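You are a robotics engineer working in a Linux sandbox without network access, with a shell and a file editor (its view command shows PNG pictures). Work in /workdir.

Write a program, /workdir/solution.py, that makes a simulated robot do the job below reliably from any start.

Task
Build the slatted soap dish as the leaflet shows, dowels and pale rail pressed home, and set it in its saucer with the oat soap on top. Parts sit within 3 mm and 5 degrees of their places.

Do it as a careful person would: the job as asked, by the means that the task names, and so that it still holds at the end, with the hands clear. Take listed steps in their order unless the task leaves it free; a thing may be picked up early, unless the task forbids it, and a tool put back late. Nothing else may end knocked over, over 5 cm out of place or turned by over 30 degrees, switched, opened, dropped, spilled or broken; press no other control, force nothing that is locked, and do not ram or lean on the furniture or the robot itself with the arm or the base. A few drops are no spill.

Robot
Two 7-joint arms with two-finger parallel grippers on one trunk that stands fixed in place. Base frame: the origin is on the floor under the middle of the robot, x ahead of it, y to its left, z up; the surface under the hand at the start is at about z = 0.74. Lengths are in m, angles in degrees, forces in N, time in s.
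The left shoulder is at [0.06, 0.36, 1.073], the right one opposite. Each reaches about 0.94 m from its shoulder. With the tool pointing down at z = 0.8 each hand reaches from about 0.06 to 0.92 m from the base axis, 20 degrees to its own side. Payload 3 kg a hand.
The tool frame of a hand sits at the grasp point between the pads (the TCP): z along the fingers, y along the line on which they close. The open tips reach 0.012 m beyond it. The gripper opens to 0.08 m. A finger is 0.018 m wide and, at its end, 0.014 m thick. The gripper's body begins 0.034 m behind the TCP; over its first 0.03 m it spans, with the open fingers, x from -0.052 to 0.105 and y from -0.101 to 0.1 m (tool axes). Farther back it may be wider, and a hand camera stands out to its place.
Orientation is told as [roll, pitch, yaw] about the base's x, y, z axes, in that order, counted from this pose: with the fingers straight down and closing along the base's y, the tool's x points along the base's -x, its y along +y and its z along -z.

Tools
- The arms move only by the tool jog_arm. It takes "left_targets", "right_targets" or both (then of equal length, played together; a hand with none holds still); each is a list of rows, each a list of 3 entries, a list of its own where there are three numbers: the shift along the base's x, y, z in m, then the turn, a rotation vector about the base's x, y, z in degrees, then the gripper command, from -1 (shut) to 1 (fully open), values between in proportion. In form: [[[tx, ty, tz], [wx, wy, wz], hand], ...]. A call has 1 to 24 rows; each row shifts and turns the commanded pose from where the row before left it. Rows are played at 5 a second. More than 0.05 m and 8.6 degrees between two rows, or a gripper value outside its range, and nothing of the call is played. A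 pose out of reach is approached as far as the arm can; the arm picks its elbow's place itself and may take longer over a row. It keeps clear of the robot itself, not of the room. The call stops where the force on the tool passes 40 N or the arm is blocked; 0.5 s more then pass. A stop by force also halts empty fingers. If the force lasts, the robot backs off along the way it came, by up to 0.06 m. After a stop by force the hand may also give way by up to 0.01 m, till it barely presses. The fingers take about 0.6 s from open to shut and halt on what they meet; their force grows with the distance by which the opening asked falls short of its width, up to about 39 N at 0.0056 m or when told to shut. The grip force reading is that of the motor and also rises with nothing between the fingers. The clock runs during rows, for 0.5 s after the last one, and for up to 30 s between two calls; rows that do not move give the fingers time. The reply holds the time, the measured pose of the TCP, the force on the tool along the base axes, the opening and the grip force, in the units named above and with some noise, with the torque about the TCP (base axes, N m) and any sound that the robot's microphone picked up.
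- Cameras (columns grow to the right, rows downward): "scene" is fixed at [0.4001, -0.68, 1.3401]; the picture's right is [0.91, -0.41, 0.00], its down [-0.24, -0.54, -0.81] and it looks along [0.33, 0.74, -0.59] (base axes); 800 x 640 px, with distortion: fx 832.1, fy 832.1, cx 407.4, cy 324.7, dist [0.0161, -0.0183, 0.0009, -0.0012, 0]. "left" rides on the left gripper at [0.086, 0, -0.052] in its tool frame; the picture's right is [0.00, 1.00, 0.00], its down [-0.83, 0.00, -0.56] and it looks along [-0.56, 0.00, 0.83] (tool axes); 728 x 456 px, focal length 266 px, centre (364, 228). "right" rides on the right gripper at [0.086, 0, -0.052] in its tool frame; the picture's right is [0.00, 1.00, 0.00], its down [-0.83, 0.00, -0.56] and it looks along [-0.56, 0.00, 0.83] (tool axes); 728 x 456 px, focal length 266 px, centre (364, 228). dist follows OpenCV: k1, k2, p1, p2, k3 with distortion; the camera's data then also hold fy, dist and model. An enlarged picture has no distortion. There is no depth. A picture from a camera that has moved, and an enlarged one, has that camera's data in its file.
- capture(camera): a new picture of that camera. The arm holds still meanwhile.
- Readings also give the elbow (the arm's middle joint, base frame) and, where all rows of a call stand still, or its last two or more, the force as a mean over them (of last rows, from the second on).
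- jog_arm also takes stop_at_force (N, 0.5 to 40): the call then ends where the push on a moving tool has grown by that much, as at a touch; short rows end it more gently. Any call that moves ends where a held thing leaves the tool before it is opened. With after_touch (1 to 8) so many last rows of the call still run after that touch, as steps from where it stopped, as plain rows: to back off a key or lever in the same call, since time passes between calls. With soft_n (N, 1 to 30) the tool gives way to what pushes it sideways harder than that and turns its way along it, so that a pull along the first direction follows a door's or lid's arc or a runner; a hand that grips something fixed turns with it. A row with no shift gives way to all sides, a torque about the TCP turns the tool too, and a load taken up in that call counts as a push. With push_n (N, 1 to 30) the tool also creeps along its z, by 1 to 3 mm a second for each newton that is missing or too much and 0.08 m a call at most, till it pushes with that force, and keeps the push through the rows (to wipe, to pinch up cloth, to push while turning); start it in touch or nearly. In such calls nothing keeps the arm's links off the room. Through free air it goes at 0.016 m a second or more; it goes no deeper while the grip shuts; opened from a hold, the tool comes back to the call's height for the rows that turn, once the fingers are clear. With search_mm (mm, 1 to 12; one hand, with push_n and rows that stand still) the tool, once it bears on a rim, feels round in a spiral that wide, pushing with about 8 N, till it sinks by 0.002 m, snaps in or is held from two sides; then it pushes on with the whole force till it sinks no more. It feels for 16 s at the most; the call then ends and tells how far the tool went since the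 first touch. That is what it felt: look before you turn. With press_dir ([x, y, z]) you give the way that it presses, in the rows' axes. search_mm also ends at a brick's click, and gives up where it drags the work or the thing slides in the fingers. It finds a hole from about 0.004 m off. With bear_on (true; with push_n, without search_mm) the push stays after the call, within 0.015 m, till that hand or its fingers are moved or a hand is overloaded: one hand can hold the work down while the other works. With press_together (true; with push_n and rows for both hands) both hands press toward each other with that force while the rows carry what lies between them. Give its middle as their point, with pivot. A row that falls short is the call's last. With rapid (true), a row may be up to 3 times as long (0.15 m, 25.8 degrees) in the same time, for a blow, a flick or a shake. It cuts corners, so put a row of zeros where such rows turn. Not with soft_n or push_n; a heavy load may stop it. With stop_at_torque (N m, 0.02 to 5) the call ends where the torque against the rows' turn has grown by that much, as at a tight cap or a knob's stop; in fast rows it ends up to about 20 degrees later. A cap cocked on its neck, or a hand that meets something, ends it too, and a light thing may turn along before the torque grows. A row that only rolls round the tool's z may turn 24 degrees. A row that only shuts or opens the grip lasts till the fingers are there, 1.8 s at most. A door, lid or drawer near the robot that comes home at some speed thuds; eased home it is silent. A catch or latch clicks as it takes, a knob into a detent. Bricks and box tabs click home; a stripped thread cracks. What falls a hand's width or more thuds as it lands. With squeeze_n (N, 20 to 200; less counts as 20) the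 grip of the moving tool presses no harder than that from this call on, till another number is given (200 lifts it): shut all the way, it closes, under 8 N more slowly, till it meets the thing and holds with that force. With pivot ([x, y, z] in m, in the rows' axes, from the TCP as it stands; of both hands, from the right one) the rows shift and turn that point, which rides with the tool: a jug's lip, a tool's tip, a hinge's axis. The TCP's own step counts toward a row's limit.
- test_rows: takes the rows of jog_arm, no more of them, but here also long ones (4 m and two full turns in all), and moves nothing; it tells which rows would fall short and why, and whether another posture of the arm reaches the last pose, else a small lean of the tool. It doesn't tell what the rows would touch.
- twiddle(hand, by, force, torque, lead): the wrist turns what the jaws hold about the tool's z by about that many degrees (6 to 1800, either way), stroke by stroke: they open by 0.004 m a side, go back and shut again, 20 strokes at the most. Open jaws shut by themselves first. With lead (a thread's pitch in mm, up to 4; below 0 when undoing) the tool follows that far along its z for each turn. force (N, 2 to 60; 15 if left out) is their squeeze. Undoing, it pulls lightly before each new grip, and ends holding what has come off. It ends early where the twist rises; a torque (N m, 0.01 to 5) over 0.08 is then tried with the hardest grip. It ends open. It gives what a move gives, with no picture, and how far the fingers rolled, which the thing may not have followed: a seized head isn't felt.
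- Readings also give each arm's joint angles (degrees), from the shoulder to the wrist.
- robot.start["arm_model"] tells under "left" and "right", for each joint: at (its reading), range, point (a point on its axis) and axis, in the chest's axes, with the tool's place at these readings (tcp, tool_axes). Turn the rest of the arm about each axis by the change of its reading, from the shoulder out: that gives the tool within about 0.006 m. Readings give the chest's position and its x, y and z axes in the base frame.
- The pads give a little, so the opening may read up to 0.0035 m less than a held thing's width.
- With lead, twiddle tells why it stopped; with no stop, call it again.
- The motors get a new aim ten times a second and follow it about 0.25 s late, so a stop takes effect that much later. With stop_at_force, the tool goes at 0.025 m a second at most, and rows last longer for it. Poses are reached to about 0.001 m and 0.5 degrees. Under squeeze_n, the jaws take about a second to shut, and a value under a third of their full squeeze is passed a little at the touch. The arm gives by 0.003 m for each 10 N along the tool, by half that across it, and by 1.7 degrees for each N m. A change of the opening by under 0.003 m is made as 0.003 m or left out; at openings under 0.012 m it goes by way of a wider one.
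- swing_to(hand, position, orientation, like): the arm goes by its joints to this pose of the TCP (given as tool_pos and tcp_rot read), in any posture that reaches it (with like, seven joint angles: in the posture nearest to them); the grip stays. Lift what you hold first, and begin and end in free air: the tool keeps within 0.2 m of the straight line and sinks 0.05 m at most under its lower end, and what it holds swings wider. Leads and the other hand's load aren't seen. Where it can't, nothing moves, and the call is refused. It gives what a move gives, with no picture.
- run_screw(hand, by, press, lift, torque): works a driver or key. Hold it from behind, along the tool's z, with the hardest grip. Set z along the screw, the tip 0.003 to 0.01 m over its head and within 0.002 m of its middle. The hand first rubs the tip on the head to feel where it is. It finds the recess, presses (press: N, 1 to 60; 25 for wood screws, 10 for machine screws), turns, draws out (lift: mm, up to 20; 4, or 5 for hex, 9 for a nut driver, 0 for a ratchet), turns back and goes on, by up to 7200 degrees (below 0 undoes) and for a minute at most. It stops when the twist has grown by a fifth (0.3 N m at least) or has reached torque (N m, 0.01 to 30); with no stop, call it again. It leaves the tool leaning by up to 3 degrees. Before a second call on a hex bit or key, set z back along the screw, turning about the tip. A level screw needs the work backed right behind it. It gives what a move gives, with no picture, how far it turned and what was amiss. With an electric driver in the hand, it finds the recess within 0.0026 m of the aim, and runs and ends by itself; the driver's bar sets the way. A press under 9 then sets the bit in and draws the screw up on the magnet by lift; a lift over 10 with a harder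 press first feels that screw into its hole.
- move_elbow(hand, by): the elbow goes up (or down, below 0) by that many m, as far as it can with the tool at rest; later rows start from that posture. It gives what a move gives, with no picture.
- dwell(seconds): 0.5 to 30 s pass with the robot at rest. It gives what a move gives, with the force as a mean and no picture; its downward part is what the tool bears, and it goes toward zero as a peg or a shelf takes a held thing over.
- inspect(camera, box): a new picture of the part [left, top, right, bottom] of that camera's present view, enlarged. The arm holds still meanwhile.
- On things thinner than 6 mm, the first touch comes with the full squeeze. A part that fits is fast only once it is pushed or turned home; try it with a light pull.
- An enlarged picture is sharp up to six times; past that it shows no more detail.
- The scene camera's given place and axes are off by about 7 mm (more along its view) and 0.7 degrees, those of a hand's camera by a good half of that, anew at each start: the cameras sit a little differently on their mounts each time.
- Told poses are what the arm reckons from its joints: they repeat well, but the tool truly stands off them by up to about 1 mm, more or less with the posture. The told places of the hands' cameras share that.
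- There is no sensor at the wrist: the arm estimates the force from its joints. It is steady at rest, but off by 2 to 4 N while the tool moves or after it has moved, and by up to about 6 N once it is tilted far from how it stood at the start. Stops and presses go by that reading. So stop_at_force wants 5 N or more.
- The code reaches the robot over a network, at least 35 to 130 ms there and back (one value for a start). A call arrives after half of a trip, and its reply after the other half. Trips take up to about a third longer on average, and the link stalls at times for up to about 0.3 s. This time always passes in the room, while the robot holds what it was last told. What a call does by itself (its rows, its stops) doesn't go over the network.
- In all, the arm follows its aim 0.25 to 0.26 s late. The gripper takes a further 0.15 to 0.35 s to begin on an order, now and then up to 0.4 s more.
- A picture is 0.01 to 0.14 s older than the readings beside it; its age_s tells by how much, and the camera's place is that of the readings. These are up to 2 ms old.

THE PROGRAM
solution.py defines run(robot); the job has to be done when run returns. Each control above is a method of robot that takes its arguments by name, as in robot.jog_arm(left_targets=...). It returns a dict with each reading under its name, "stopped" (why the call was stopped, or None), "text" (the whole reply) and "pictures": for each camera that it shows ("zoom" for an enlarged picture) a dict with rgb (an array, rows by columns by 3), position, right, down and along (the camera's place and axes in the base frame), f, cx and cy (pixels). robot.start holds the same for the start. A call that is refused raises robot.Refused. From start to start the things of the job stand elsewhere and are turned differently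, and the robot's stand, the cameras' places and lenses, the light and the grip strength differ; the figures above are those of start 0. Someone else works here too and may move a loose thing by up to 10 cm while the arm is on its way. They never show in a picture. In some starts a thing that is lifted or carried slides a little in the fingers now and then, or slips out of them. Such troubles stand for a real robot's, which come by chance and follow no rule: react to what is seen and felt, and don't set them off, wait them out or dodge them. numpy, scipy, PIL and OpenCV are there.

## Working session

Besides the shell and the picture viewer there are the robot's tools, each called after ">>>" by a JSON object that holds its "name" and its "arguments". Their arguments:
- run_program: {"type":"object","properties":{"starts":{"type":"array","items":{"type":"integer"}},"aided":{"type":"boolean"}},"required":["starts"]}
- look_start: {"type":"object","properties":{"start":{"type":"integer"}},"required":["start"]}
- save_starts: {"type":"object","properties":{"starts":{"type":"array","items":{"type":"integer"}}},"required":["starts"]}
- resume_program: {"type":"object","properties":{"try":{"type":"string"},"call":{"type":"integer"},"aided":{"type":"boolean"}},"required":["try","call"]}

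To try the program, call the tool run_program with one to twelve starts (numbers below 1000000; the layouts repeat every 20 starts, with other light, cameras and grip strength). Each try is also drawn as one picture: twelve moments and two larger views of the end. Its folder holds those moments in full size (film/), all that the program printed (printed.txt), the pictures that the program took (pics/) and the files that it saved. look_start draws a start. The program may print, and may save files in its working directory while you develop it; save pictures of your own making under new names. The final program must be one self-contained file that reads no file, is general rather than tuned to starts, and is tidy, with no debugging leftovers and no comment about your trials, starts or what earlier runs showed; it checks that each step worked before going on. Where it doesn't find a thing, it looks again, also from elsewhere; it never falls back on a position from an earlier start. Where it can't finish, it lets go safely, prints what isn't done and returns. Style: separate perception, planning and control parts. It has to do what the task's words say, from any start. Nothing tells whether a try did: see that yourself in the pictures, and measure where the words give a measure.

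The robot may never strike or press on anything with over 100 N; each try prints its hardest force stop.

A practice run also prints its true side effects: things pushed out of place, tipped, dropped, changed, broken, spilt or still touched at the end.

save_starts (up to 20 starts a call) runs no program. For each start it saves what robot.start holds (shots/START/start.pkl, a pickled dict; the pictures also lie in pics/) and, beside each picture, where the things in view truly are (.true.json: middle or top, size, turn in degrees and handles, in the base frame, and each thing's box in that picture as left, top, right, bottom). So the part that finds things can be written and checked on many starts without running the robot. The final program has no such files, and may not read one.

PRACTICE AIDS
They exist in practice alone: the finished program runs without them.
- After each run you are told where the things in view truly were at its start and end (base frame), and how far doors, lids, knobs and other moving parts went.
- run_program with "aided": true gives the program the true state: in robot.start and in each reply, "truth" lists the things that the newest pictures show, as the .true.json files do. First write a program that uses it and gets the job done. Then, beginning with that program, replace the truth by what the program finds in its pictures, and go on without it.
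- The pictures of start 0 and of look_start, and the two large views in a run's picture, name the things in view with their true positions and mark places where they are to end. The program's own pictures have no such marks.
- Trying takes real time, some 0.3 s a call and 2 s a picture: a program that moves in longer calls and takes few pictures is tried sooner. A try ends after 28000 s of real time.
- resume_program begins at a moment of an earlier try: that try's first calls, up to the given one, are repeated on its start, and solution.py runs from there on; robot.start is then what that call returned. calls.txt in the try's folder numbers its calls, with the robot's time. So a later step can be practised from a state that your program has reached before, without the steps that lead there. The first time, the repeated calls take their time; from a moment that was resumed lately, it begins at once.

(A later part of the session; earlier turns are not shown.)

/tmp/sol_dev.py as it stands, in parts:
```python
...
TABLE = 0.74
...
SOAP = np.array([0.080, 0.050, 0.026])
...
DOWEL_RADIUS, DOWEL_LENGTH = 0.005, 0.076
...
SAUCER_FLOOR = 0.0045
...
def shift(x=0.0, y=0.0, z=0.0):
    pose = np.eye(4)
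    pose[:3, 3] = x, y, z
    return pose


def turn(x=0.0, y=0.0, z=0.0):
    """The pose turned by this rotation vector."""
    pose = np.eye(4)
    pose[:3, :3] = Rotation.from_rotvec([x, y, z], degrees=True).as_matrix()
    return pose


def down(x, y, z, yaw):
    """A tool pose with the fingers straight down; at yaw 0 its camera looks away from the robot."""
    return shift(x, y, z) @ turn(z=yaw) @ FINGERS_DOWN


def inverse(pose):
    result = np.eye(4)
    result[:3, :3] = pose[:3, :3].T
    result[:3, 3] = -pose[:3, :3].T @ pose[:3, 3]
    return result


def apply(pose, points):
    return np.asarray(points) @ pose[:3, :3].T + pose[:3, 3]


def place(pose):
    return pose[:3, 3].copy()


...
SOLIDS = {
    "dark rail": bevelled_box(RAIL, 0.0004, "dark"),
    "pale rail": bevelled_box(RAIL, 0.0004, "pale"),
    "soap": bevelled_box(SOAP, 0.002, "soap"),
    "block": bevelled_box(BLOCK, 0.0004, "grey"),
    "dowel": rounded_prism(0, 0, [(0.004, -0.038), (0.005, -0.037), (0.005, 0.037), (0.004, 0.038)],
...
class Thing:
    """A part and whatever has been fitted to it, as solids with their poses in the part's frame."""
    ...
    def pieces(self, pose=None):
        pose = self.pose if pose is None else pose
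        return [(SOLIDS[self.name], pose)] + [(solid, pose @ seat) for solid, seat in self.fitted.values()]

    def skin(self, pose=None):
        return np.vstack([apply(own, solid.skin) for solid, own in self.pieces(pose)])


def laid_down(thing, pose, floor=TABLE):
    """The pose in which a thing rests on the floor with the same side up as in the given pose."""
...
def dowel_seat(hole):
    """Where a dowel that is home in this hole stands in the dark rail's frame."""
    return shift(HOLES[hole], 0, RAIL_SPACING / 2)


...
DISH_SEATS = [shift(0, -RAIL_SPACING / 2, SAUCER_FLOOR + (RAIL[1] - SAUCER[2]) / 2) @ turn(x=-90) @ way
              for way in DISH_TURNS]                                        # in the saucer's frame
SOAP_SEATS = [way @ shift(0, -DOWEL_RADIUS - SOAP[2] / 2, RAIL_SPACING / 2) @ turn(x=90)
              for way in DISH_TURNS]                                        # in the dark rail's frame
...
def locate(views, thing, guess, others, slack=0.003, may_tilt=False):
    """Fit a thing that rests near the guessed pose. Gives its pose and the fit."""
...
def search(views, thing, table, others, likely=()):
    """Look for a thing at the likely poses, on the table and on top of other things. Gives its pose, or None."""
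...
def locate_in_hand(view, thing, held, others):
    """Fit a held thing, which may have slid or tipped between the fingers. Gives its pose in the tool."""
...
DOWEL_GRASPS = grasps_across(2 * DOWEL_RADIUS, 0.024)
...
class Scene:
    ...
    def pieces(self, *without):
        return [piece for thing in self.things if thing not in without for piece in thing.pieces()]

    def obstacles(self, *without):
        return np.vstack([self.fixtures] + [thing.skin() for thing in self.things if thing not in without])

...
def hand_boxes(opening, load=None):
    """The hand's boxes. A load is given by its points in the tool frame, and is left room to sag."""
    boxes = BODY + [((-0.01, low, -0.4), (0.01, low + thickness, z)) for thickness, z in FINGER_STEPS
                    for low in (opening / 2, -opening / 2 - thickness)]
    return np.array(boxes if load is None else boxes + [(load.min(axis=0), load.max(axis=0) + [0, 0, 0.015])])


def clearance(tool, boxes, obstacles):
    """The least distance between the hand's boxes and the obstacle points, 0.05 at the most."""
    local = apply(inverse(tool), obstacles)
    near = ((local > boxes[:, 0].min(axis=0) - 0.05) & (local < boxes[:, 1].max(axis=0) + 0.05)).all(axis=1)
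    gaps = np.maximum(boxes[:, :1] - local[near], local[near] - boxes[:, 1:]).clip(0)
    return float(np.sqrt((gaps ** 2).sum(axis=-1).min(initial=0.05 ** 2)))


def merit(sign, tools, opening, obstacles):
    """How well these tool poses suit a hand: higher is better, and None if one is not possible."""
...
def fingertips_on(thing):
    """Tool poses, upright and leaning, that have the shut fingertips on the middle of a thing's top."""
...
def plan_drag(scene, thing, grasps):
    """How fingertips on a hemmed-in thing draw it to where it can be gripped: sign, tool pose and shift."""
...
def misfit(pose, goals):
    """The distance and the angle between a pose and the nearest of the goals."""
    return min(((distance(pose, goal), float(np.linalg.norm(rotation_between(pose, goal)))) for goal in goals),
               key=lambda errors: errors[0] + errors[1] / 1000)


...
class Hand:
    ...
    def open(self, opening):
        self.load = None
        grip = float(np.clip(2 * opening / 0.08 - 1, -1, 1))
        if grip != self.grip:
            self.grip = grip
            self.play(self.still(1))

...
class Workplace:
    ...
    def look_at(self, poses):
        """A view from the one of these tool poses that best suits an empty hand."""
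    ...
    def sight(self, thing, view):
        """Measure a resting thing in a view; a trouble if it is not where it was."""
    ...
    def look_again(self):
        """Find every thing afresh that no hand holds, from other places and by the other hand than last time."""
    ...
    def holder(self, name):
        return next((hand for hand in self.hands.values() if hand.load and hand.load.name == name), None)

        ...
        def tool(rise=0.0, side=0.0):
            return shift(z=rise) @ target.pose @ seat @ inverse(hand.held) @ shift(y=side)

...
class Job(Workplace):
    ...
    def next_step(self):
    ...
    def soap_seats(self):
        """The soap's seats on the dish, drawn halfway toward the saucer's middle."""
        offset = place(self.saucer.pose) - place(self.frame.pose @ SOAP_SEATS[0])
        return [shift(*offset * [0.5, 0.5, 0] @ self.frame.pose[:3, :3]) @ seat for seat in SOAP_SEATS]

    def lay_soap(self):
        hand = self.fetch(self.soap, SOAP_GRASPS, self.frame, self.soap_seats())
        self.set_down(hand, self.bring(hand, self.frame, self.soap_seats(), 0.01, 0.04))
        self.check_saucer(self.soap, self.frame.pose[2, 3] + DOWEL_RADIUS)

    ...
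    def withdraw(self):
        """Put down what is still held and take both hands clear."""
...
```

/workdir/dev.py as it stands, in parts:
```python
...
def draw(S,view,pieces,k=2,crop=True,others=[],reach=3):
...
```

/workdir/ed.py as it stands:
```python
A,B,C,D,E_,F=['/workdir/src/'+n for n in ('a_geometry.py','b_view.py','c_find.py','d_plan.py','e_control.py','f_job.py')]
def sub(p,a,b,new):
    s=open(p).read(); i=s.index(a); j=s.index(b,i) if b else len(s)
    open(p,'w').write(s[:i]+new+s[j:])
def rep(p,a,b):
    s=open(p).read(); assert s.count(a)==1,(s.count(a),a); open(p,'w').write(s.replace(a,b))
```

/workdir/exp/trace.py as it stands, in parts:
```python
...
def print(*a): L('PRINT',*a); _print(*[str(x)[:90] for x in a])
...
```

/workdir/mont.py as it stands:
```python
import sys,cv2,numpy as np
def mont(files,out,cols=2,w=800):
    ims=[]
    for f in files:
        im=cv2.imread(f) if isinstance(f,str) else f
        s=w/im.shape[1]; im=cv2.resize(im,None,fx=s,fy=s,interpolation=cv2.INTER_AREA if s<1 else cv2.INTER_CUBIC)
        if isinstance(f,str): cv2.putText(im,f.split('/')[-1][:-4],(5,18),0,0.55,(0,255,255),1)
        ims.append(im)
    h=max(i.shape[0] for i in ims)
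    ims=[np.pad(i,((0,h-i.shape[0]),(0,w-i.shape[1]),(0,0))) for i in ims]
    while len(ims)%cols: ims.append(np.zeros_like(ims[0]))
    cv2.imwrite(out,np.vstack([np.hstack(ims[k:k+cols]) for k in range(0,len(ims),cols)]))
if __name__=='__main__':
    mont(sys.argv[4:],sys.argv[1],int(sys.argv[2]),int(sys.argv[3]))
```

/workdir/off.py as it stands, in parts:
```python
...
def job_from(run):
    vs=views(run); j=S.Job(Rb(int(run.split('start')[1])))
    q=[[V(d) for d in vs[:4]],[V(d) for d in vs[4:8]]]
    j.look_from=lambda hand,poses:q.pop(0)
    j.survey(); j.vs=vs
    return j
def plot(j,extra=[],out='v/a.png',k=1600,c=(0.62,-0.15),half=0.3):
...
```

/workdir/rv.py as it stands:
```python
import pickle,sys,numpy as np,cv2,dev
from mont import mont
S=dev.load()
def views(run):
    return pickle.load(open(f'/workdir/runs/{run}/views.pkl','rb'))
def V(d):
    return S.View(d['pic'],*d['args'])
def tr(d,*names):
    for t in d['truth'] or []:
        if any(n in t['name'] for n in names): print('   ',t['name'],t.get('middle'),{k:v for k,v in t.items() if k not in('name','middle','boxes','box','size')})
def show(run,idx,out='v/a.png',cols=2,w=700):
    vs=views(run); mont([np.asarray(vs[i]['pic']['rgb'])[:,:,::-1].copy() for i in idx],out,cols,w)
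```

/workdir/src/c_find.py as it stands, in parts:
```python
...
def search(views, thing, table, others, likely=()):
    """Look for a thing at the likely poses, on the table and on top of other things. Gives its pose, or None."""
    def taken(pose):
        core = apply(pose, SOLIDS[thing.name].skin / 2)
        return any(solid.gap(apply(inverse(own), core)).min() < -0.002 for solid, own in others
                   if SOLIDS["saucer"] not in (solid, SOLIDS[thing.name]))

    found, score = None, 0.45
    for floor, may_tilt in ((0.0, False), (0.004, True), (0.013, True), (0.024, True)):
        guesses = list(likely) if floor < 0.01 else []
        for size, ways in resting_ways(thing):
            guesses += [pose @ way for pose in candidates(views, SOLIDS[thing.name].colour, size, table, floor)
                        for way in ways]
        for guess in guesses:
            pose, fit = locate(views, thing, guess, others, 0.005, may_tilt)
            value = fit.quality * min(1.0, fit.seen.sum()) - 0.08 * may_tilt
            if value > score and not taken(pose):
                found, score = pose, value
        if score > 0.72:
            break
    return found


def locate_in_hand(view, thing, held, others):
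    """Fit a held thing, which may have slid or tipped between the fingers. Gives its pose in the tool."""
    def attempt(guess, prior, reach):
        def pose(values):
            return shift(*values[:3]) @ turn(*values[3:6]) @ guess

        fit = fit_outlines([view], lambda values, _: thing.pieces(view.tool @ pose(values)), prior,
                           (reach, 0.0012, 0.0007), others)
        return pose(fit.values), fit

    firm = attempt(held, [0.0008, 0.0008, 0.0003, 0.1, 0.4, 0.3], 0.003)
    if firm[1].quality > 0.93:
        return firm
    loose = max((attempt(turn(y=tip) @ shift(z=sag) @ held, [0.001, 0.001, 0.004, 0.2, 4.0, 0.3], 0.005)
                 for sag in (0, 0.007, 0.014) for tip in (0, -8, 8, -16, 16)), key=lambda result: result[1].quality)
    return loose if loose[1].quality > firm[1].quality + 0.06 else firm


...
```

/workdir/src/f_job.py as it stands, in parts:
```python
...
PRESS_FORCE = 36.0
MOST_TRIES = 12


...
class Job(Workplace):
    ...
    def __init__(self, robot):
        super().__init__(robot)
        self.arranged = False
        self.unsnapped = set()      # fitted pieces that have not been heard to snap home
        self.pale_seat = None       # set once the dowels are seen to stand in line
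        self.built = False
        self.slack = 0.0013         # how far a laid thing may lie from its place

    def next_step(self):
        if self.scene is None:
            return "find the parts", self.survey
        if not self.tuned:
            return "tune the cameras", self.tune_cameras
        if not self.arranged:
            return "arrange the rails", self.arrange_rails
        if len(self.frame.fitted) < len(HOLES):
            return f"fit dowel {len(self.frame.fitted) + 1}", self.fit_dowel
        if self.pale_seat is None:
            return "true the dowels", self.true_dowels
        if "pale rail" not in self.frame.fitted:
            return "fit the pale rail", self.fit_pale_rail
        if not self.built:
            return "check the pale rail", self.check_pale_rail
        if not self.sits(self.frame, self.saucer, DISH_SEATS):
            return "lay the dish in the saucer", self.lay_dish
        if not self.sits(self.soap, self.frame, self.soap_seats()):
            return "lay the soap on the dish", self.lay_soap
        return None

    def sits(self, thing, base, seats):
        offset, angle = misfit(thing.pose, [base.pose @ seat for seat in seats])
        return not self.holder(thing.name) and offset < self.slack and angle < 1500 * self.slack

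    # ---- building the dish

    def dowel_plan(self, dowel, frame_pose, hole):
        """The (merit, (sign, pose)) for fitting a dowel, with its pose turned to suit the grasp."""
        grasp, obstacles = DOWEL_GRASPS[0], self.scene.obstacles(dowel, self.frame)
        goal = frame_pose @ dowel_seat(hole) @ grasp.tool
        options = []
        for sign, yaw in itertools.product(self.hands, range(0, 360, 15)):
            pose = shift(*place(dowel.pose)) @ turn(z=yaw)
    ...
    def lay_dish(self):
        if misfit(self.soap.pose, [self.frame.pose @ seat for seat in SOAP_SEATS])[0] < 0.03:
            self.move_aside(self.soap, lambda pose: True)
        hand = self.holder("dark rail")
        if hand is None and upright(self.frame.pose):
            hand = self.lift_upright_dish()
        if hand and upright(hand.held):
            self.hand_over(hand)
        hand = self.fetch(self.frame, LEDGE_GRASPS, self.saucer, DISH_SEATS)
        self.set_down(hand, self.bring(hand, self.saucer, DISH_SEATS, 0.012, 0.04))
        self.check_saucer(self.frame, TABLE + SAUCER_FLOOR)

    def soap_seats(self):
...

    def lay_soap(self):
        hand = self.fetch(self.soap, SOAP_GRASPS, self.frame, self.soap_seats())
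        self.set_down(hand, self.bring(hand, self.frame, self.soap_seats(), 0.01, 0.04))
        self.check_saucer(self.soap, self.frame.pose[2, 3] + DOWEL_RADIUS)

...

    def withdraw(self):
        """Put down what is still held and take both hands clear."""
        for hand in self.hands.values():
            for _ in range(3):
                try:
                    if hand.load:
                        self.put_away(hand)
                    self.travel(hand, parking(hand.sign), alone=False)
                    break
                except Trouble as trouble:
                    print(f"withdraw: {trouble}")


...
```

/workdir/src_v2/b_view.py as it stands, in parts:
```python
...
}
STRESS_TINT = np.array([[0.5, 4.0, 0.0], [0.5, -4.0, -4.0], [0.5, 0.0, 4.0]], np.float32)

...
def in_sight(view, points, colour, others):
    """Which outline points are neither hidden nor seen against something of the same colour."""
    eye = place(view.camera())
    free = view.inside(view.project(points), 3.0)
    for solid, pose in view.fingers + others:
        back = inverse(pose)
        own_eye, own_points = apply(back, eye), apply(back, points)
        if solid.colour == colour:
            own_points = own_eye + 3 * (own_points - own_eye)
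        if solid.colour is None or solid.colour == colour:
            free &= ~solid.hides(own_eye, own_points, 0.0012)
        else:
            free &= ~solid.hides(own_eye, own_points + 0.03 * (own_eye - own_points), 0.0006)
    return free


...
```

View /workdir/v/a.png

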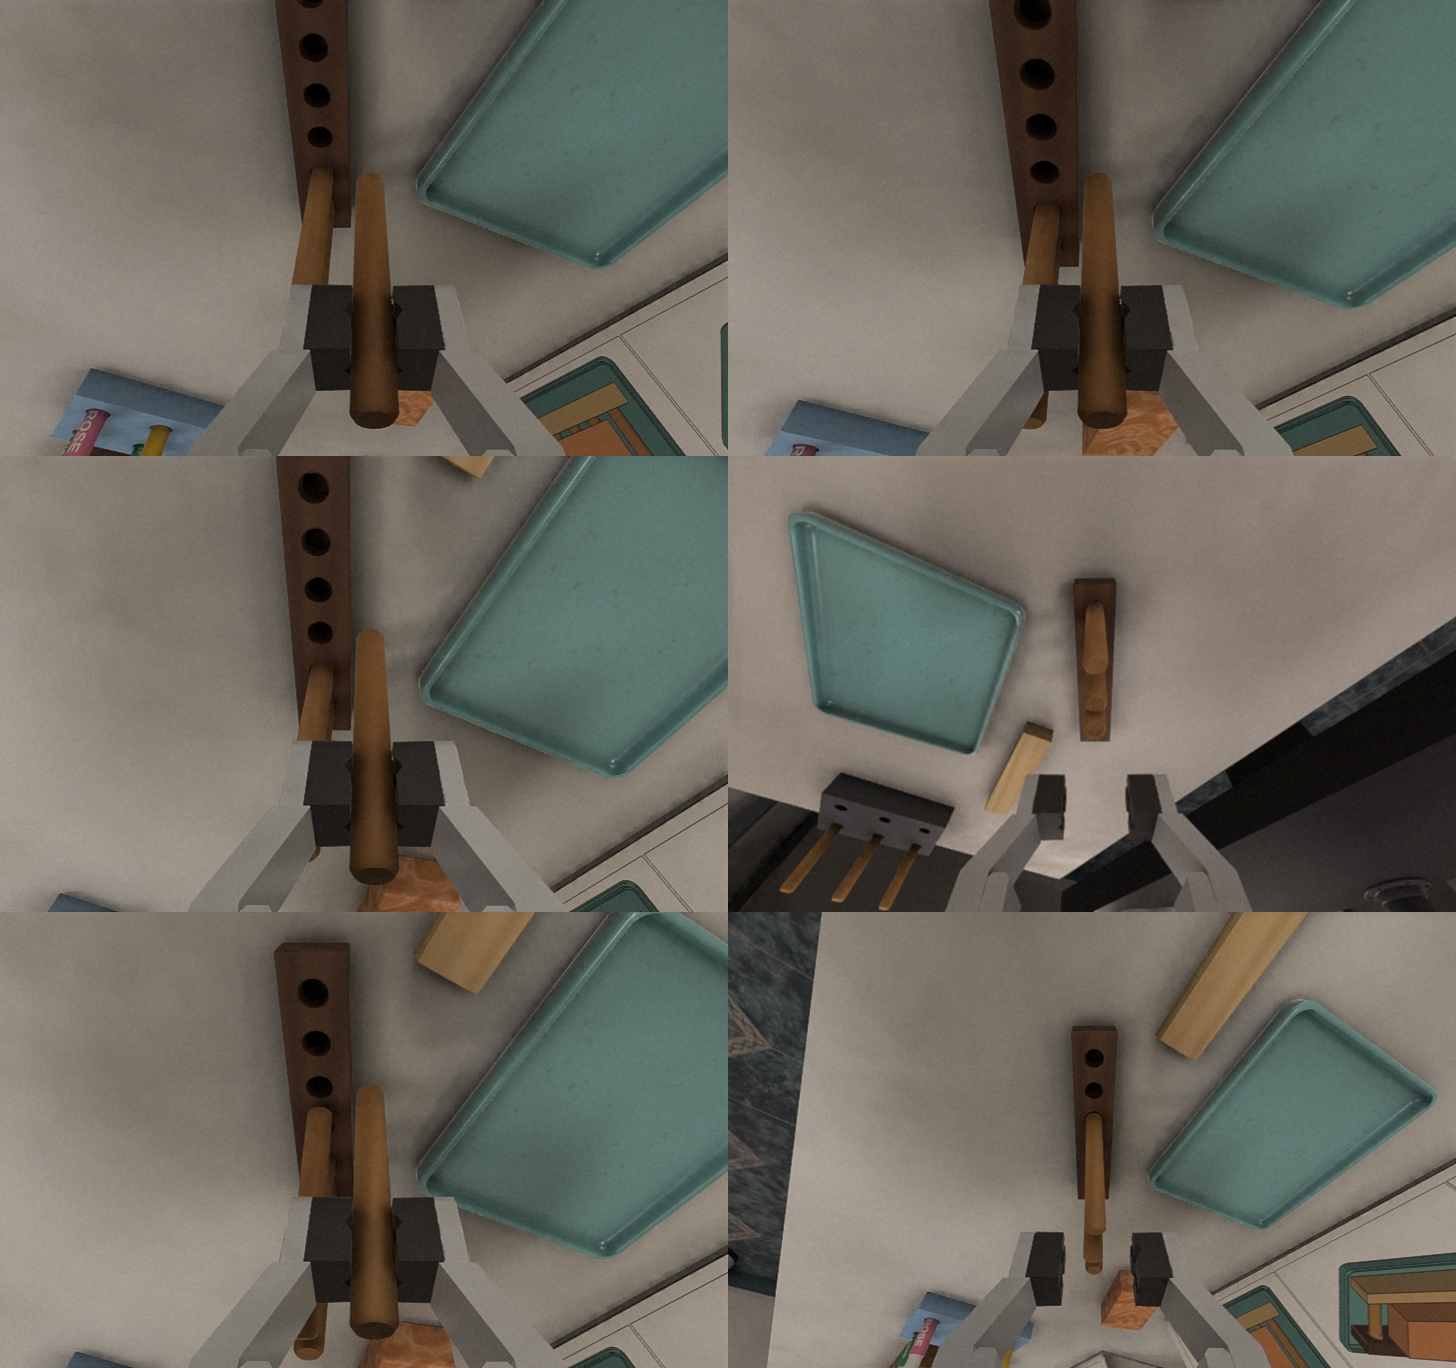

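```bash
cd /workdir && cat > t.py <<'E'
from rv import *
vs=views('024_start8')
ims=[]
for i in (23,24,30,43):
    v=V(vs[i]); th=S.Thing('dowel',None)
    for held in (S.shift(-0.0002,0.0003,0.0239)@S.turn(y=180), S.shift(-0.0053,0.0003,0.0368)@S.turn(y=-7.9)@S.turn(y=180)):
        im=dev.draw(S,v,th.pieces(v.tool@held),k=2,crop=False,reach=4)
        h,w=im.shape[:2]; ims.append(im[int(h*0.3):,w//2-130:w//2+170])
    h,f=S.locate_in_hand(v,th,S.shift(-0.0002,0.0003,0.0239)@S.turn(y=180),[])
    print(i,S.place(h)*1000,f.quality,f.seen, v.rgb.shape,v.focal)
mont(ims,'v/a.png',4,380)
E
python3 t.py
```

```text
23 [-0.1507  0.1523 23.9447] 0.9396551724137931 [0.8286] (456, 728, 3) 377.9
24 [-5.3267  0.2489 36.8553] 0.7452830188679246 [0.7571] (456, 728, 3) 377.9
30 [-4.9317  0.4693 36.3005] 0.7596153846153846 [0.7429] (456, 728, 3) 377.9
43 [ 0.0427  0.2881 23.9561] 0.6551724137931035 [0.8286] (456, 728, 3) 377.9
```

View /workdir/v/a.png

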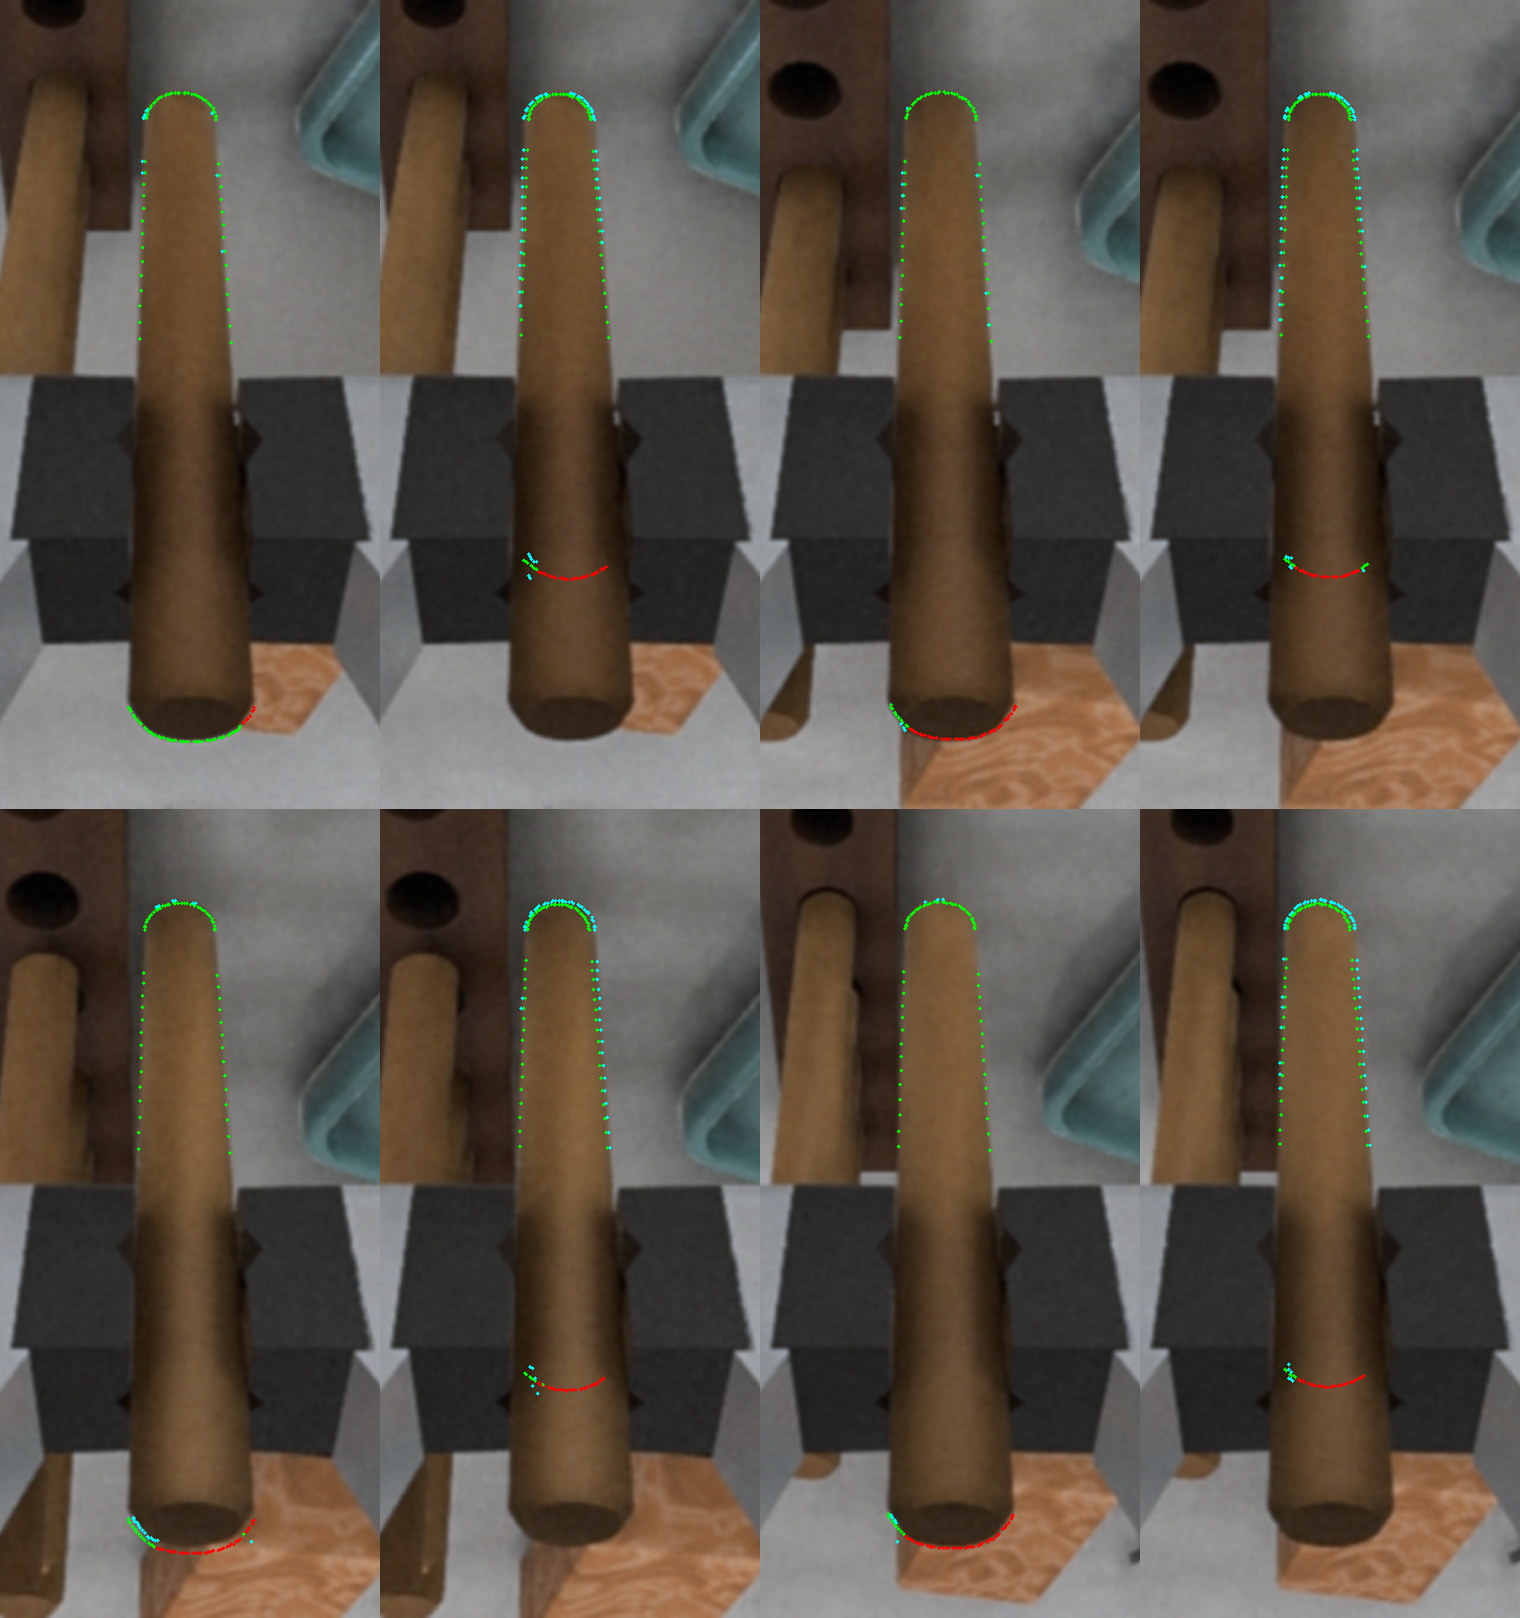

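```bash
cd /workdir && python3 - <<'E'
import glob,re,numpy as np
allq={}
for f in sorted(glob.glob('runs/0[12]*/trace.txt')):
    if int(f[5:8])<17: continue
    for l in open(f):
        m=re.search(r'in hand (.*) v (\d+) .* d \[([^\]]*)\] q ([\d.]+) seen ([\d.]+)',l)
        if not m: continue
        d=np.array(m.group(3).split(),float); q=float(m.group(4))
        allq.setdefault(m.group(1),[]).append(q)
        if (np.abs(d[:3]).max()>2 or q<0.8) and '024_start8' not in f: print(f[5:-10],m.group(1),'v',m.group(2),d,q,m.group(5))
for k,v in allq.items(): print(k,len(v),np.percentile(v,[0,5,25,50]))
E
```

```text
017_start6 dowel v 28 [ 0.1  0.2 15.2 -0.1  7.4  0. ] 0.76 0.74
018_start3 dowel v 30 [-0.1  0.6 18.5  0.1 -0.3  0. ] 1.0 0.78
018_start3 pale rail v 36 [ 0.3  0.3  3.6  0.  -0.1 -0.1] 1.0 0.84
018_start5 soap v 46 [-0.2 -0.1  7.2 -0.  -0.9  0.1] 0.96 0.85
018_start5 soap v 72 [-0.1 -0.2  6.2  0.1 -0.6  0.1] 0.95 0.86
018_start5 soap v 85 [ 0.3  0.1  3.4  0.1 -0.5  0.2] 0.97 0.85
019_start3 dark rail v 52 [ 0.1 -0.2  2.6  0.5  0.1 -0.1] 0.92 2.87
019_start3 dark rail v 65 [-0.1 -0.3  2.8  0.6 -0.   0.1] 0.89 2.94
019_start5 pale rail v 34 [ 2.1 -0.6  1.  -0.   0.4 -0.1] 0.96 0.82
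020_start3 dowel v 21 [-0.3 -0.4  9.6  0.  -0.5 -0. ] 1.0 0.74
021_start12 dowel v 21 [ 0.1 -0.6 14.3  0.1  0.1  0. ] 0.99 0.75
021_start12 dowel v 26 [-0.9 -0.9 -0.5  0.   0.3  0. ] 0.76 0.82
021_start15 dowel v 32 [ 0.3  0.3 20.5  0.  -0.   0. ] 1.0 0.78
021_start15 soap v 53 [ 0.4 -0.1  4.8  0.  -0.   0. ] 0.99 0.86
021_start17 dowel v 27 [ 0.3 -1.2  9.9  0.2 -0.3  0. ] 1.0 0.74
021_start19 pale rail v 39 [ 0.3 -0.2  4.6  0.  -0.4 -0. ] 0.99 0.84
021_start7 dowel v 24 [ 0.4 -0.8 10.5 -0.4 -0.1  0. ] 1.0 0.73
021_start9 dowel v 33 [-2.1 -0.3  0.4  0.1 -4.4 -0. ] 1.0 0.83
021_start9 dowel v 38 [-2.3  0.1  0.6 -0.  -1.4  0. ] 0.95 0.83
021_start9 dowel v 42 [-2.1  0.4  0.1  0.  -4.7 -0. ] 0.95 0.81
021_start9 dowel v 51 [ 1.6  0.2 -2.8 -0.2  4.  -0. ] 0.86 0.79
021_start9 dowel v 52 [-3.4 -0.  -0.8 -0.  -9.2  0. ] 1.0 0.79
022_start12 pale rail v 34 [-1.3  0.5  3.6 -0.  -0.1  0.4] 1.0 0.84
022_start12 dark rail v 41 [-0.7 -0.1  2.6 -0.9  0.1  0.4] 0.98 2.79
022_start6 dowel v 50 [-0.1  0.6 19.1 -0.  -1.2  0. ] 1.0 0.76
024_start0 dark rail v 45 [-1.6 -0.1  2.1 -0.1 -0.4  0.1] 0.94 2.85
dowel 348 [0.69   0.8735 0.98   1.    ]
pale rail 52 [0.94 0.96 0.99 1.  ]
dark rail 107 [0.84  0.863 0.915 0.95 ]
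soap 74 [0.83  0.883 0.93  0.96 ]
```

```bash
cd /workdir && python3 - <<'E'
from ed import *
rep(B,'''STRESS_TINT =''','''ALIKE = [{"dowel", "soap"}]     # colours between which no edge can be trusted
STRESS_TINT =''')
rep(B,'''    """Which outline points are neither hidden nor seen against something of the same colour."""''','''    """Which outline points are neither hidden nor seen against something of a like colour."""''')
rep(B,'''        if solid.colour == colour:
            own_points = own_eye + 3 * (own_points - own_eye)
        if solid.colour is None or solid.colour == colour:
''','''        alike = solid.colour == colour or {solid.colour, colour} in ALIKE
        if alike:
            own_points = own_eye + 5 * (own_points - own_eye)
        if alike or solid.colour is None:
''')
rep(C,'''    return loose if loose[1].quality > firm[1].quality + 0.06 else firm
''','''    margin = 0.06 if loose[1].quality > 0.85 else 0.25
    return loose if loose[1].quality > firm[1].quality + margin else firm
''')
E
cat > t.py <<'E'
from rv import *
import glob,sys
n=0
for r in sorted(glob.glob('runs/0[12]*/views.pkl')):
    if int(r[5:8])<17 or hash(r[5:8])*0+int(r.split('start')[1].split('/')[0])%2!=int(sys.argv[1]): continue
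    run=r.split('/')[1]; vs=views(run)
    for i,d in enumerate(vs):
        if abs(d['pic']['f']-378)>15 or not d['truth']: continue
        tool=d['args'][0]
        cs=[S.apply(S.inverse(tool),np.array(t['centre'])) for t in d['truth'] if 'slat' in t['name']]
        cs=[c for c in cs if np.linalg.norm(c[:2])<0.007 and c[2]<0.05]
        if not cs: continue
        h,f=S.locate_in_hand(V(d),S.Thing('dowel',None),S.inverse(S.DOWEL_GRASPS[0].tool),[])
        e=(S.place(h)-cs[0])*1000; n+=1
        if abs(e[2])>1.5 or abs(e[0])>2 or f.quality<0.8: print(run,i,'true',(cs[0]*1000).round(1),'err',e.round(1),'tip',round(np.degrees(np.arcsin(h[0,2])),1),round(f.quality,2))
print(n)
E
(python3 t.py 0 > /tmp/o0 & python3 t.py 1 > /tmp/o1; wait); cat /tmp/o0 /tmp/o1
```

```text
021_start12 26 true [-0.5 -0.3 23.7] err [ 0.1 -0.1 -0.3] tip -0.5 0.76
021_start16 20 true [-0.8  0.5 23.8] err [ 0.1 -1.1  0.2] tip 0.3 0.76
021_start16 23 true [ 0.   0.4 24. ] err [ 0.1 -1.1  0.1] tip 0.2 0.75
021_start18 15 true [ 1.2  1.  23.6] err [-2.2 -1.3 -0.3] tip -0.3 1.0
021_start18 16 true [ 1.2  0.7 23.2] err [-2.1 -1.   0.2] tip -0.2 1.0
021_start18 18 true [ 2.3  0.9 23.7] err [-2.1 -1.2 -0.1] tip -0.5 1.0
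021_start18 30 true [ 1.7  0.8 24.2] err [-2.2 -1.4 -0.4] tip -0.0 1.0
024_start8 24 true [-1.2  0.1 24.3] err [ 0.9  0.  -0.4] tip -0.0 0.66
024_start8 25 true [-1.1  0.5 23.8] err [ 0.9 -0.4  0.2] tip 0.0 0.67
024_start8 26 true [-1.1 -0.1 24.7] err [ 1.3  0.4 -0.5] tip 0.1 0.75
024_start8 30 true [-1.3 -0.3 24.1] err [1.4 0.7 0.1] tip 0.1 0.69
024_start8 31 true [-0.5 -0.1 23.8] err [0.5 0.2 0.3] tip 0.2 0.67
024_start8 32 true [-0.6  0.4 23.9] err [ 0.4 -0.1  0.2] tip 0.1 0.76
024_start8 43 true [-1.1  0.2 23.8] err [1.1 0.1 0.2] tip -0.0 0.66
024_start8 44 true [-0.4  0.6 24.7] err [ 0.8 -0.2 -0.4] tip 0.1 0.72
145
021_start15 34 true [ 0.3  0.1 44.2] err [-0.2 -0.1  1.4] tip 0.5 0.8
021_start9 37 true [ 0.3 -0.3 23.4] err [-1.2  0.9  0.1] tip -0.2 0.69
021_start9 42 true [ 0.3 -0.4 23.3] err [-2.5  1.1  0.5] tip 0.6 0.96
021_start9 44 true [-0.2 -0.2 23.2] err [-2.2  1.1  0.5] tip 0.5 0.96
021_start9 51 true [-2.8  0.  20. ] err [2.4 0.8 0.1] tip 0.1 0.84
021_start9 52 true [-3.   0.1 19.4] err [-7.8  0.7 14.3] tip 16.8 0.72
021_start9 53 true [-2.9 -0.4 19.9] err [-2.   1.2  3.7] tip 12.1 0.65
021_start9 54 true [-3.3  0.4 19.7] err [-1.7  0.6  3.8] tip 12.1 0.68
190
```

```bash
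cd /workdir && sed -n '/FAULT flat/,$p' runs/024_start0/trace.txt | cut -c1-200 | head -48; echo; sed -n '/FAULT pale/,$p' runs/024_start4/trace.txt | cut -c1-200 | head -10
```

```text
[291 439s] FAULT flat 3 [ 0.4931 -0.0152  0.8508]
[291 439s] PRINT lay the dish in the saucer: the dark rail slipped out of the right hand
[291 439s]   elbow right [ 60.  22. -21. 130.  49.  27.  -3.] -> [ 60.  22. -21. 130.  49.  27.  -3.] [0. 0. 0.] 1.0
[295 444s]   elbow right [ 57. -27. -27. 145. -13.  60.  39.] -> [ 44. -25. -16. 145.  -7.  59.  34.] [0.     0.0002 0.    ] 1.3
[298 448s]   elbow right [ 24. -42. -32. 154. -23.  66.   9.] -> [ 10. -38. -19. 154. -13.  63.   1.] [0.0001 0.0001 0.0001] 1.4
[301 454s]   elbow right [ 34.  -9. -38. 132.  -7.  56. -91.] -> [ 34.  -9. -38. 132.  -7.  56. -91.] [-0.0001  0.      0.    ] 1.0
[304 459s]   search block (array([0.6493, 0.1024, 0.752 ]), 12, array([-0.,  0.,  1.]))
[304 459s]   search saucer (array([ 0.71  , -0.0819,  0.7465]), 83, array([0., 0., 1.]))
[304 459s]   search dark rail (array([ 0.4874, -0.019 ,  0.7539]), 0, array([-0., -1.,  0.]))
[304 459s]   search soap (array([ 0.7061, -0.2546,  0.753 ]), -53, array([0., 0., 1.]))
[304 459s]   DID look_again []
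[305 490s]   elbow right [  41.    2.  -34.  122.    1.   57. -163.] -> [  41.    2.  -34.  122.    1.   57. -163.] [0. 0. 0.] 0.9
[310 502s]   locate dark rail v 44 [ 0.4856 -0.0178  0.7539] 0.3 d [-1.8  1.2 -0.1] q 0.62 seen 4.48
[310 502s]   locate dark rail v 44 [ 0.4856 -0.0178  0.7539] 0.3 d [-1.8  1.2 -0.1] q 0.62 seen 4.48
[313 508s]   take right dark rail [0.4854 0.0541 0.7724] yaw 0 op 0.0143 39.5
[313 508s]   elbow right [ 72.  40. -27. 114.  34.  32.  22.] -> [ 50.  36.  -6. 116.   8.  28.  39.] [-0.0003 -0.0002  0.0002] 1.4
[318 517s]   in hand dark rail v 45 [ -1.3 -72.1  20.2] d [-1.6 -0.1  2.1 -0.1 -0.4  0.1] q 0.94 seen 2.85
[318 517s]   locate saucer v 45 [ 0.709  -0.0814  0.7465] 82.5 d [-1.  -0.7 -0.3] q 0.45 seen 0.46
[318 517s]   locate saucer v 45 [ 0.7091 -0.0814  0.7465] 82.5 d [-0.8 -0.7 -0.3] q 0.64 seen 0.46
[320 519s]   in hand dark rail v 46 [ -1.7 -72.7  20.1] d [-0.4 -0.6 -0.1  0.1 -0.1  0. ] q 0.96 seen 2.83
[320 519s]   locate saucer v 46 [ 0.7089 -0.0815  0.7465] 82.8 d [-0.2 -0.2  0.3] q 0.83 seen 0.46
[320 519s]   locate saucer v 46 [ 0.7097 -0.081   0.7465] 82.2 d [ 0.6  0.4 -0.3] q 0.74 seen 0.49
[322 522s]   in hand dark rail v 47 [ -1.8 -72.8  20.6] d [-0.1 -0.1  0.4  0.   0.   0. ] q 0.94 seen 2.83
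[322 522s]   locate saucer v 47 [ 0.7092 -0.0812  0.7465] 82.9 d [0.3 0.3 0.1] q 0.68 seen 0.51
[322 522s]   locate saucer v 47 [ 0.7093 -0.0812  0.7465] 82.9 d [0.4 0.3 0.1] q 0.7 seen 0.5
[333 535s]   press 1.5:0(0.6,0.1) -0.1:2(0.4,0.3) -0.3:3(0.4,0.2) -0.4:6(0.5,0.3)
[341 544s]   locate saucer v 48 [ 0.7094 -0.0815  0.7465] 82.7 d [ 0.1 -0.3 -0.3] q 0.93 seen 0.97
[341 544s]   locate dark rail v 48 [ 0.7461 -0.0852  0.757 ] 83.3 d [0.1 0.  0.2] q 0.94 seen 4.05
[341 544s]   laid [0.0011 0.617 ] [ 0.174  43.8721]
[346 552s]   locate soap v 49 [ 0.7059 -0.2547  0.753 ] -53.1 d [-1.2 -1.3 -0.3] q 1.0 seen 1.0
[349 557s]   take right soap [ 0.7055 -0.2548  0.7644] yaw -233 op 0.0498 22.4
[353 566s] FAULT soap 8 [ 0.6709 -0.0825  0.8502]
[353 566s] PRINT lay the soap on the dish: the soap slipped out of the right hand
[357 576s]   elbow left [ 16.  -4.  30. 124.   2.  59.  45.] -> [ 16.  -4.  30. 124.   2.  59.  45.] [0.     0.0001 0.    ] 1.0
[364 588s]   search block (array([0.6497, 0.1036, 0.752 ]), 12, array([-0.,  0.,  1.]))
[364 588s]   search saucer (array([ 0.711 , -0.0805,  0.7465]), 83, array([0., 0., 1.]))
[364 588s]   search dark rail (array([ 0.7474, -0.0838,  0.7592]), 83, array([ 0.01, -1.  , -0.01]))
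[364 588s]   search soap (array([ 0.686 , -0.1187,  0.7821]), -84, array([-0.06, -0.24,  0.97]))
[364 588s]   DID look_again []
[364 588s] PRINT lay the dish in the saucer: there is no way to get at the dark rail
[368 630s]   elbow right [  8. -16.  29. 136.   9.  59.  32.] -> [  8. -16.  29. 136.   9.  59.  32.] [ 0.     -0.0002  0.0001] 1.0
[375 642s]   search block (array([0.6493, 0.1024, 0.752 ]), 12, array([-0.,  0.,  1.]))
[375 642s]   search saucer (array([ 0.7095, -0.0823,  0.7465]), 83, array([0., 0., 1.]))
[375 642s]   search dark rail (array([ 0.7472, -0.085 ,  0.757 ]), 83, array([ 0., -1.,  0.]))
[375 642s]   search soap (array([ 0.6847, -0.1204,  0.7822]), -85, array([-0.06, -0.22,  0.97]))
[375 642s]   DID look_again []
[375 642s] PRINT lay the dish in the saucer: there is no way to get at the dark rail
[379 684s]   elbow left [  5.   4.  46. 117.  -4.  60.  53.] -> [  5.   4.  46. 117.  -4.  60.  53.] [0.0001 0.0001 0.0001] 1.0

[268 442s] FAULT pale rail 6 [0.4937 0.0023 0.8794]
[268 442s] PRINT fit the pale rail: the pale rail slipped out of the right hand
[272 450s]   elbow left [ 13.  -4.  33. 124.   3.  59.  45.] -> [ 13.  -4.  33. 124.   3.  59.  45.] [0.0001 0.0002 0.0001] 1.0
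[279 463s]   search block (array([0.6895, 0.1561, 0.752 ]), -23, array([0., 0., 1.]))
[279 463s]   search saucer (array([ 0.6825, -0.0326,  0.7465]), -79, array([0., 0., 1.]))
[279 463s]   search pale rail (array([ 0.4927, -0.0776,  0.7475]), 0, array([0., 0., 1.]))
[279 463s]   search dark rail (array([ 0.4943, -0.0242,  0.7475]), 2, array([0., 0., 1.]))
[279 463s]   search soap (array([ 0.5611, -0.1568,  0.753 ]), -87, array([0., 0., 1.]))
[279 463s]   DID look_again []
[279 463s] PRINT fit the pale rail: there is no way to get at the pale rail
```

```bash
cd /workdir && python3 - <<'E'
from ed import *
rep(F,'''        self.slack = 0.0013         # how far a laid thing may lie from its place
''','''        self.measured = False       # whether what lies in the saucer has been seen from close by
        self.slack = 0.0013         # how far a laid thing may lie from its place
''')
sub(F,'''        if not self.sits(self.frame, self.saucer, DISH_SEATS):''','''    # ---- building the dish''','''        if not self.measured and self.sits(self.frame, self.saucer, DISH_SEATS, ROUGHLY):
            return "check the saucer", self.check_saucer
        if not self.sits(self.frame, self.saucer, DISH_SEATS, self.slack):
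            return "lay the dish in the saucer", self.lay_dish
        if not self.sits(self.soap, self.frame, self.soap_seats(), self.slack):
            return "lay the soap on the dish", self.lay_soap
        return None

    def sits(self, thing, base, seats, slack):
        offset, angle = misfit(thing.pose, [base.pose @ seat for seat in seats])
        return not self.holder(thing.name) and offset < slack and angle < 1500 * slack

''')
rep(F,'''MOST_TRIES = 12
''','''ROUGHLY = 0.006
MOST_TRIES = 12
''')
rep(F,'''        if misfit(self.soap.pose, [self.frame.pose @ seat for seat in SOAP_SEATS])[0] < 0.03:
            self.move_aside''','''        self.measured = False
        if not self.holder("soap") and self.soap.pose[2, 3] > TABLE + SOAP[2] / 2 + 0.003:
            self.move_aside''')
rep(F,'''        self.check_saucer(self.frame, TABLE + SAUCER_FLOOR)
''','')
rep(F,'''    def lay_soap(self):
''','''    def lay_soap(self):
        self.measured = False
''')
sub(F,'''        self.check_saucer(self.soap, self.frame.pose[2, 3] + DOWEL_RADIUS)''','''    def withdraw(self):''','''
    def check_saucer(self):
        """Measure the saucer and what lies in it, looking along the rails; each look allows a little more slack."""
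        things = [self.saucer, self.frame]
        self.frame.pose = laid_down(self.frame, self.frame.pose, TABLE + SAUCER_FLOOR)
        if self.sits(self.soap, self.frame, SOAP_SEATS, ROUGHLY):
            self.soap.pose = laid_down(self.soap, self.soap.pose, self.frame.pose[2, 3] + DOWEL_RADIUS)
            things.append(self.soap)
        view = self.look_at([self.saucer.pose @ turn(z=yaw) @ down(0.01, 0, 0.1, 0) for yaw in (0, 180)])
        for thing in things:
            self.sight(thing, view)
        self.measured, self.slack = True, min(self.slack + 0.0002, 0.0025)

    # ---- the whole

    def work(self):
        """Take step after step. Gives the title of the step that could not be done, or None."""
        tries, in_doubt = Counter(), False
        while self.next_step():
            title, step = self.next_step()
            tries[title] += 1
            if tries[title] > MOST_TRIES:
                return title
            try:
                if in_doubt and self.scene:
                    self.look_again()
                else:
                    step()
                in_doubt = False
            except Trouble as trouble:
                print(f"{title}: {trouble}")
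                in_doubt, self.measured = True, False
        return None

''')
# a tilted fit that is nearly level is taken as level
rep(C,'''            pose, fit = locate(views, thing, guess, others, 0.005, may_tilt)
            value =''','''            pose, fit = locate(views, thing, guess, others, 0.005, may_tilt)
            level = laid_down(thing, pose)
            pose = level if np.abs(thing.skin(level) - thing.skin(pose)).max() < 0.003 else pose
            value =''')
E
cat > t.py <<'E'
from off import *
import time
j=job_from('024_start4')
j.pale.pose=S.shift(0.4927,-0.0776,0.7475); j.frame.pose=S.shift(0.4943,-0.0242,0.7475)@S.turn(z=2)
j.scene.things=[t for t in j.scene.things if t.name!='dowel']
for h in range(6): j.frame.fitted[h]=(S.SOLIDS['dowel'],S.dowel_seat(h))
ob=j.scene.obstacles(j.pale)
hs=[(s,t) for s in(1,-1) for t in S.fingertips_on(j.pale) if S.merit(s,[t],0.0,ob) is not None]
print(len(hs), S.plan_drag(j.scene,j.pale,S.RAIL_END_GRASPS))
print(sorted(round(S.clearance(t,S.hand_boxes(0.0),ob),4) for t in S.fingertips_on(j.pale))[-5:])
pickle.dump((j.scene.table,j.scene.fixtures,[(t.name,t.pose) for t in j.scene.things]),open('/tmp/s4.pkl','wb'))
cv2.imwrite('v/a.png',plot(j,out=None,k=1100,c=(0.58,-0.08),half=0.33)[0])
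E
python3 t.py
```

```text
14 None
[0.0077, 0.0077, 0.0089, 0.0163, 0.0176]
```

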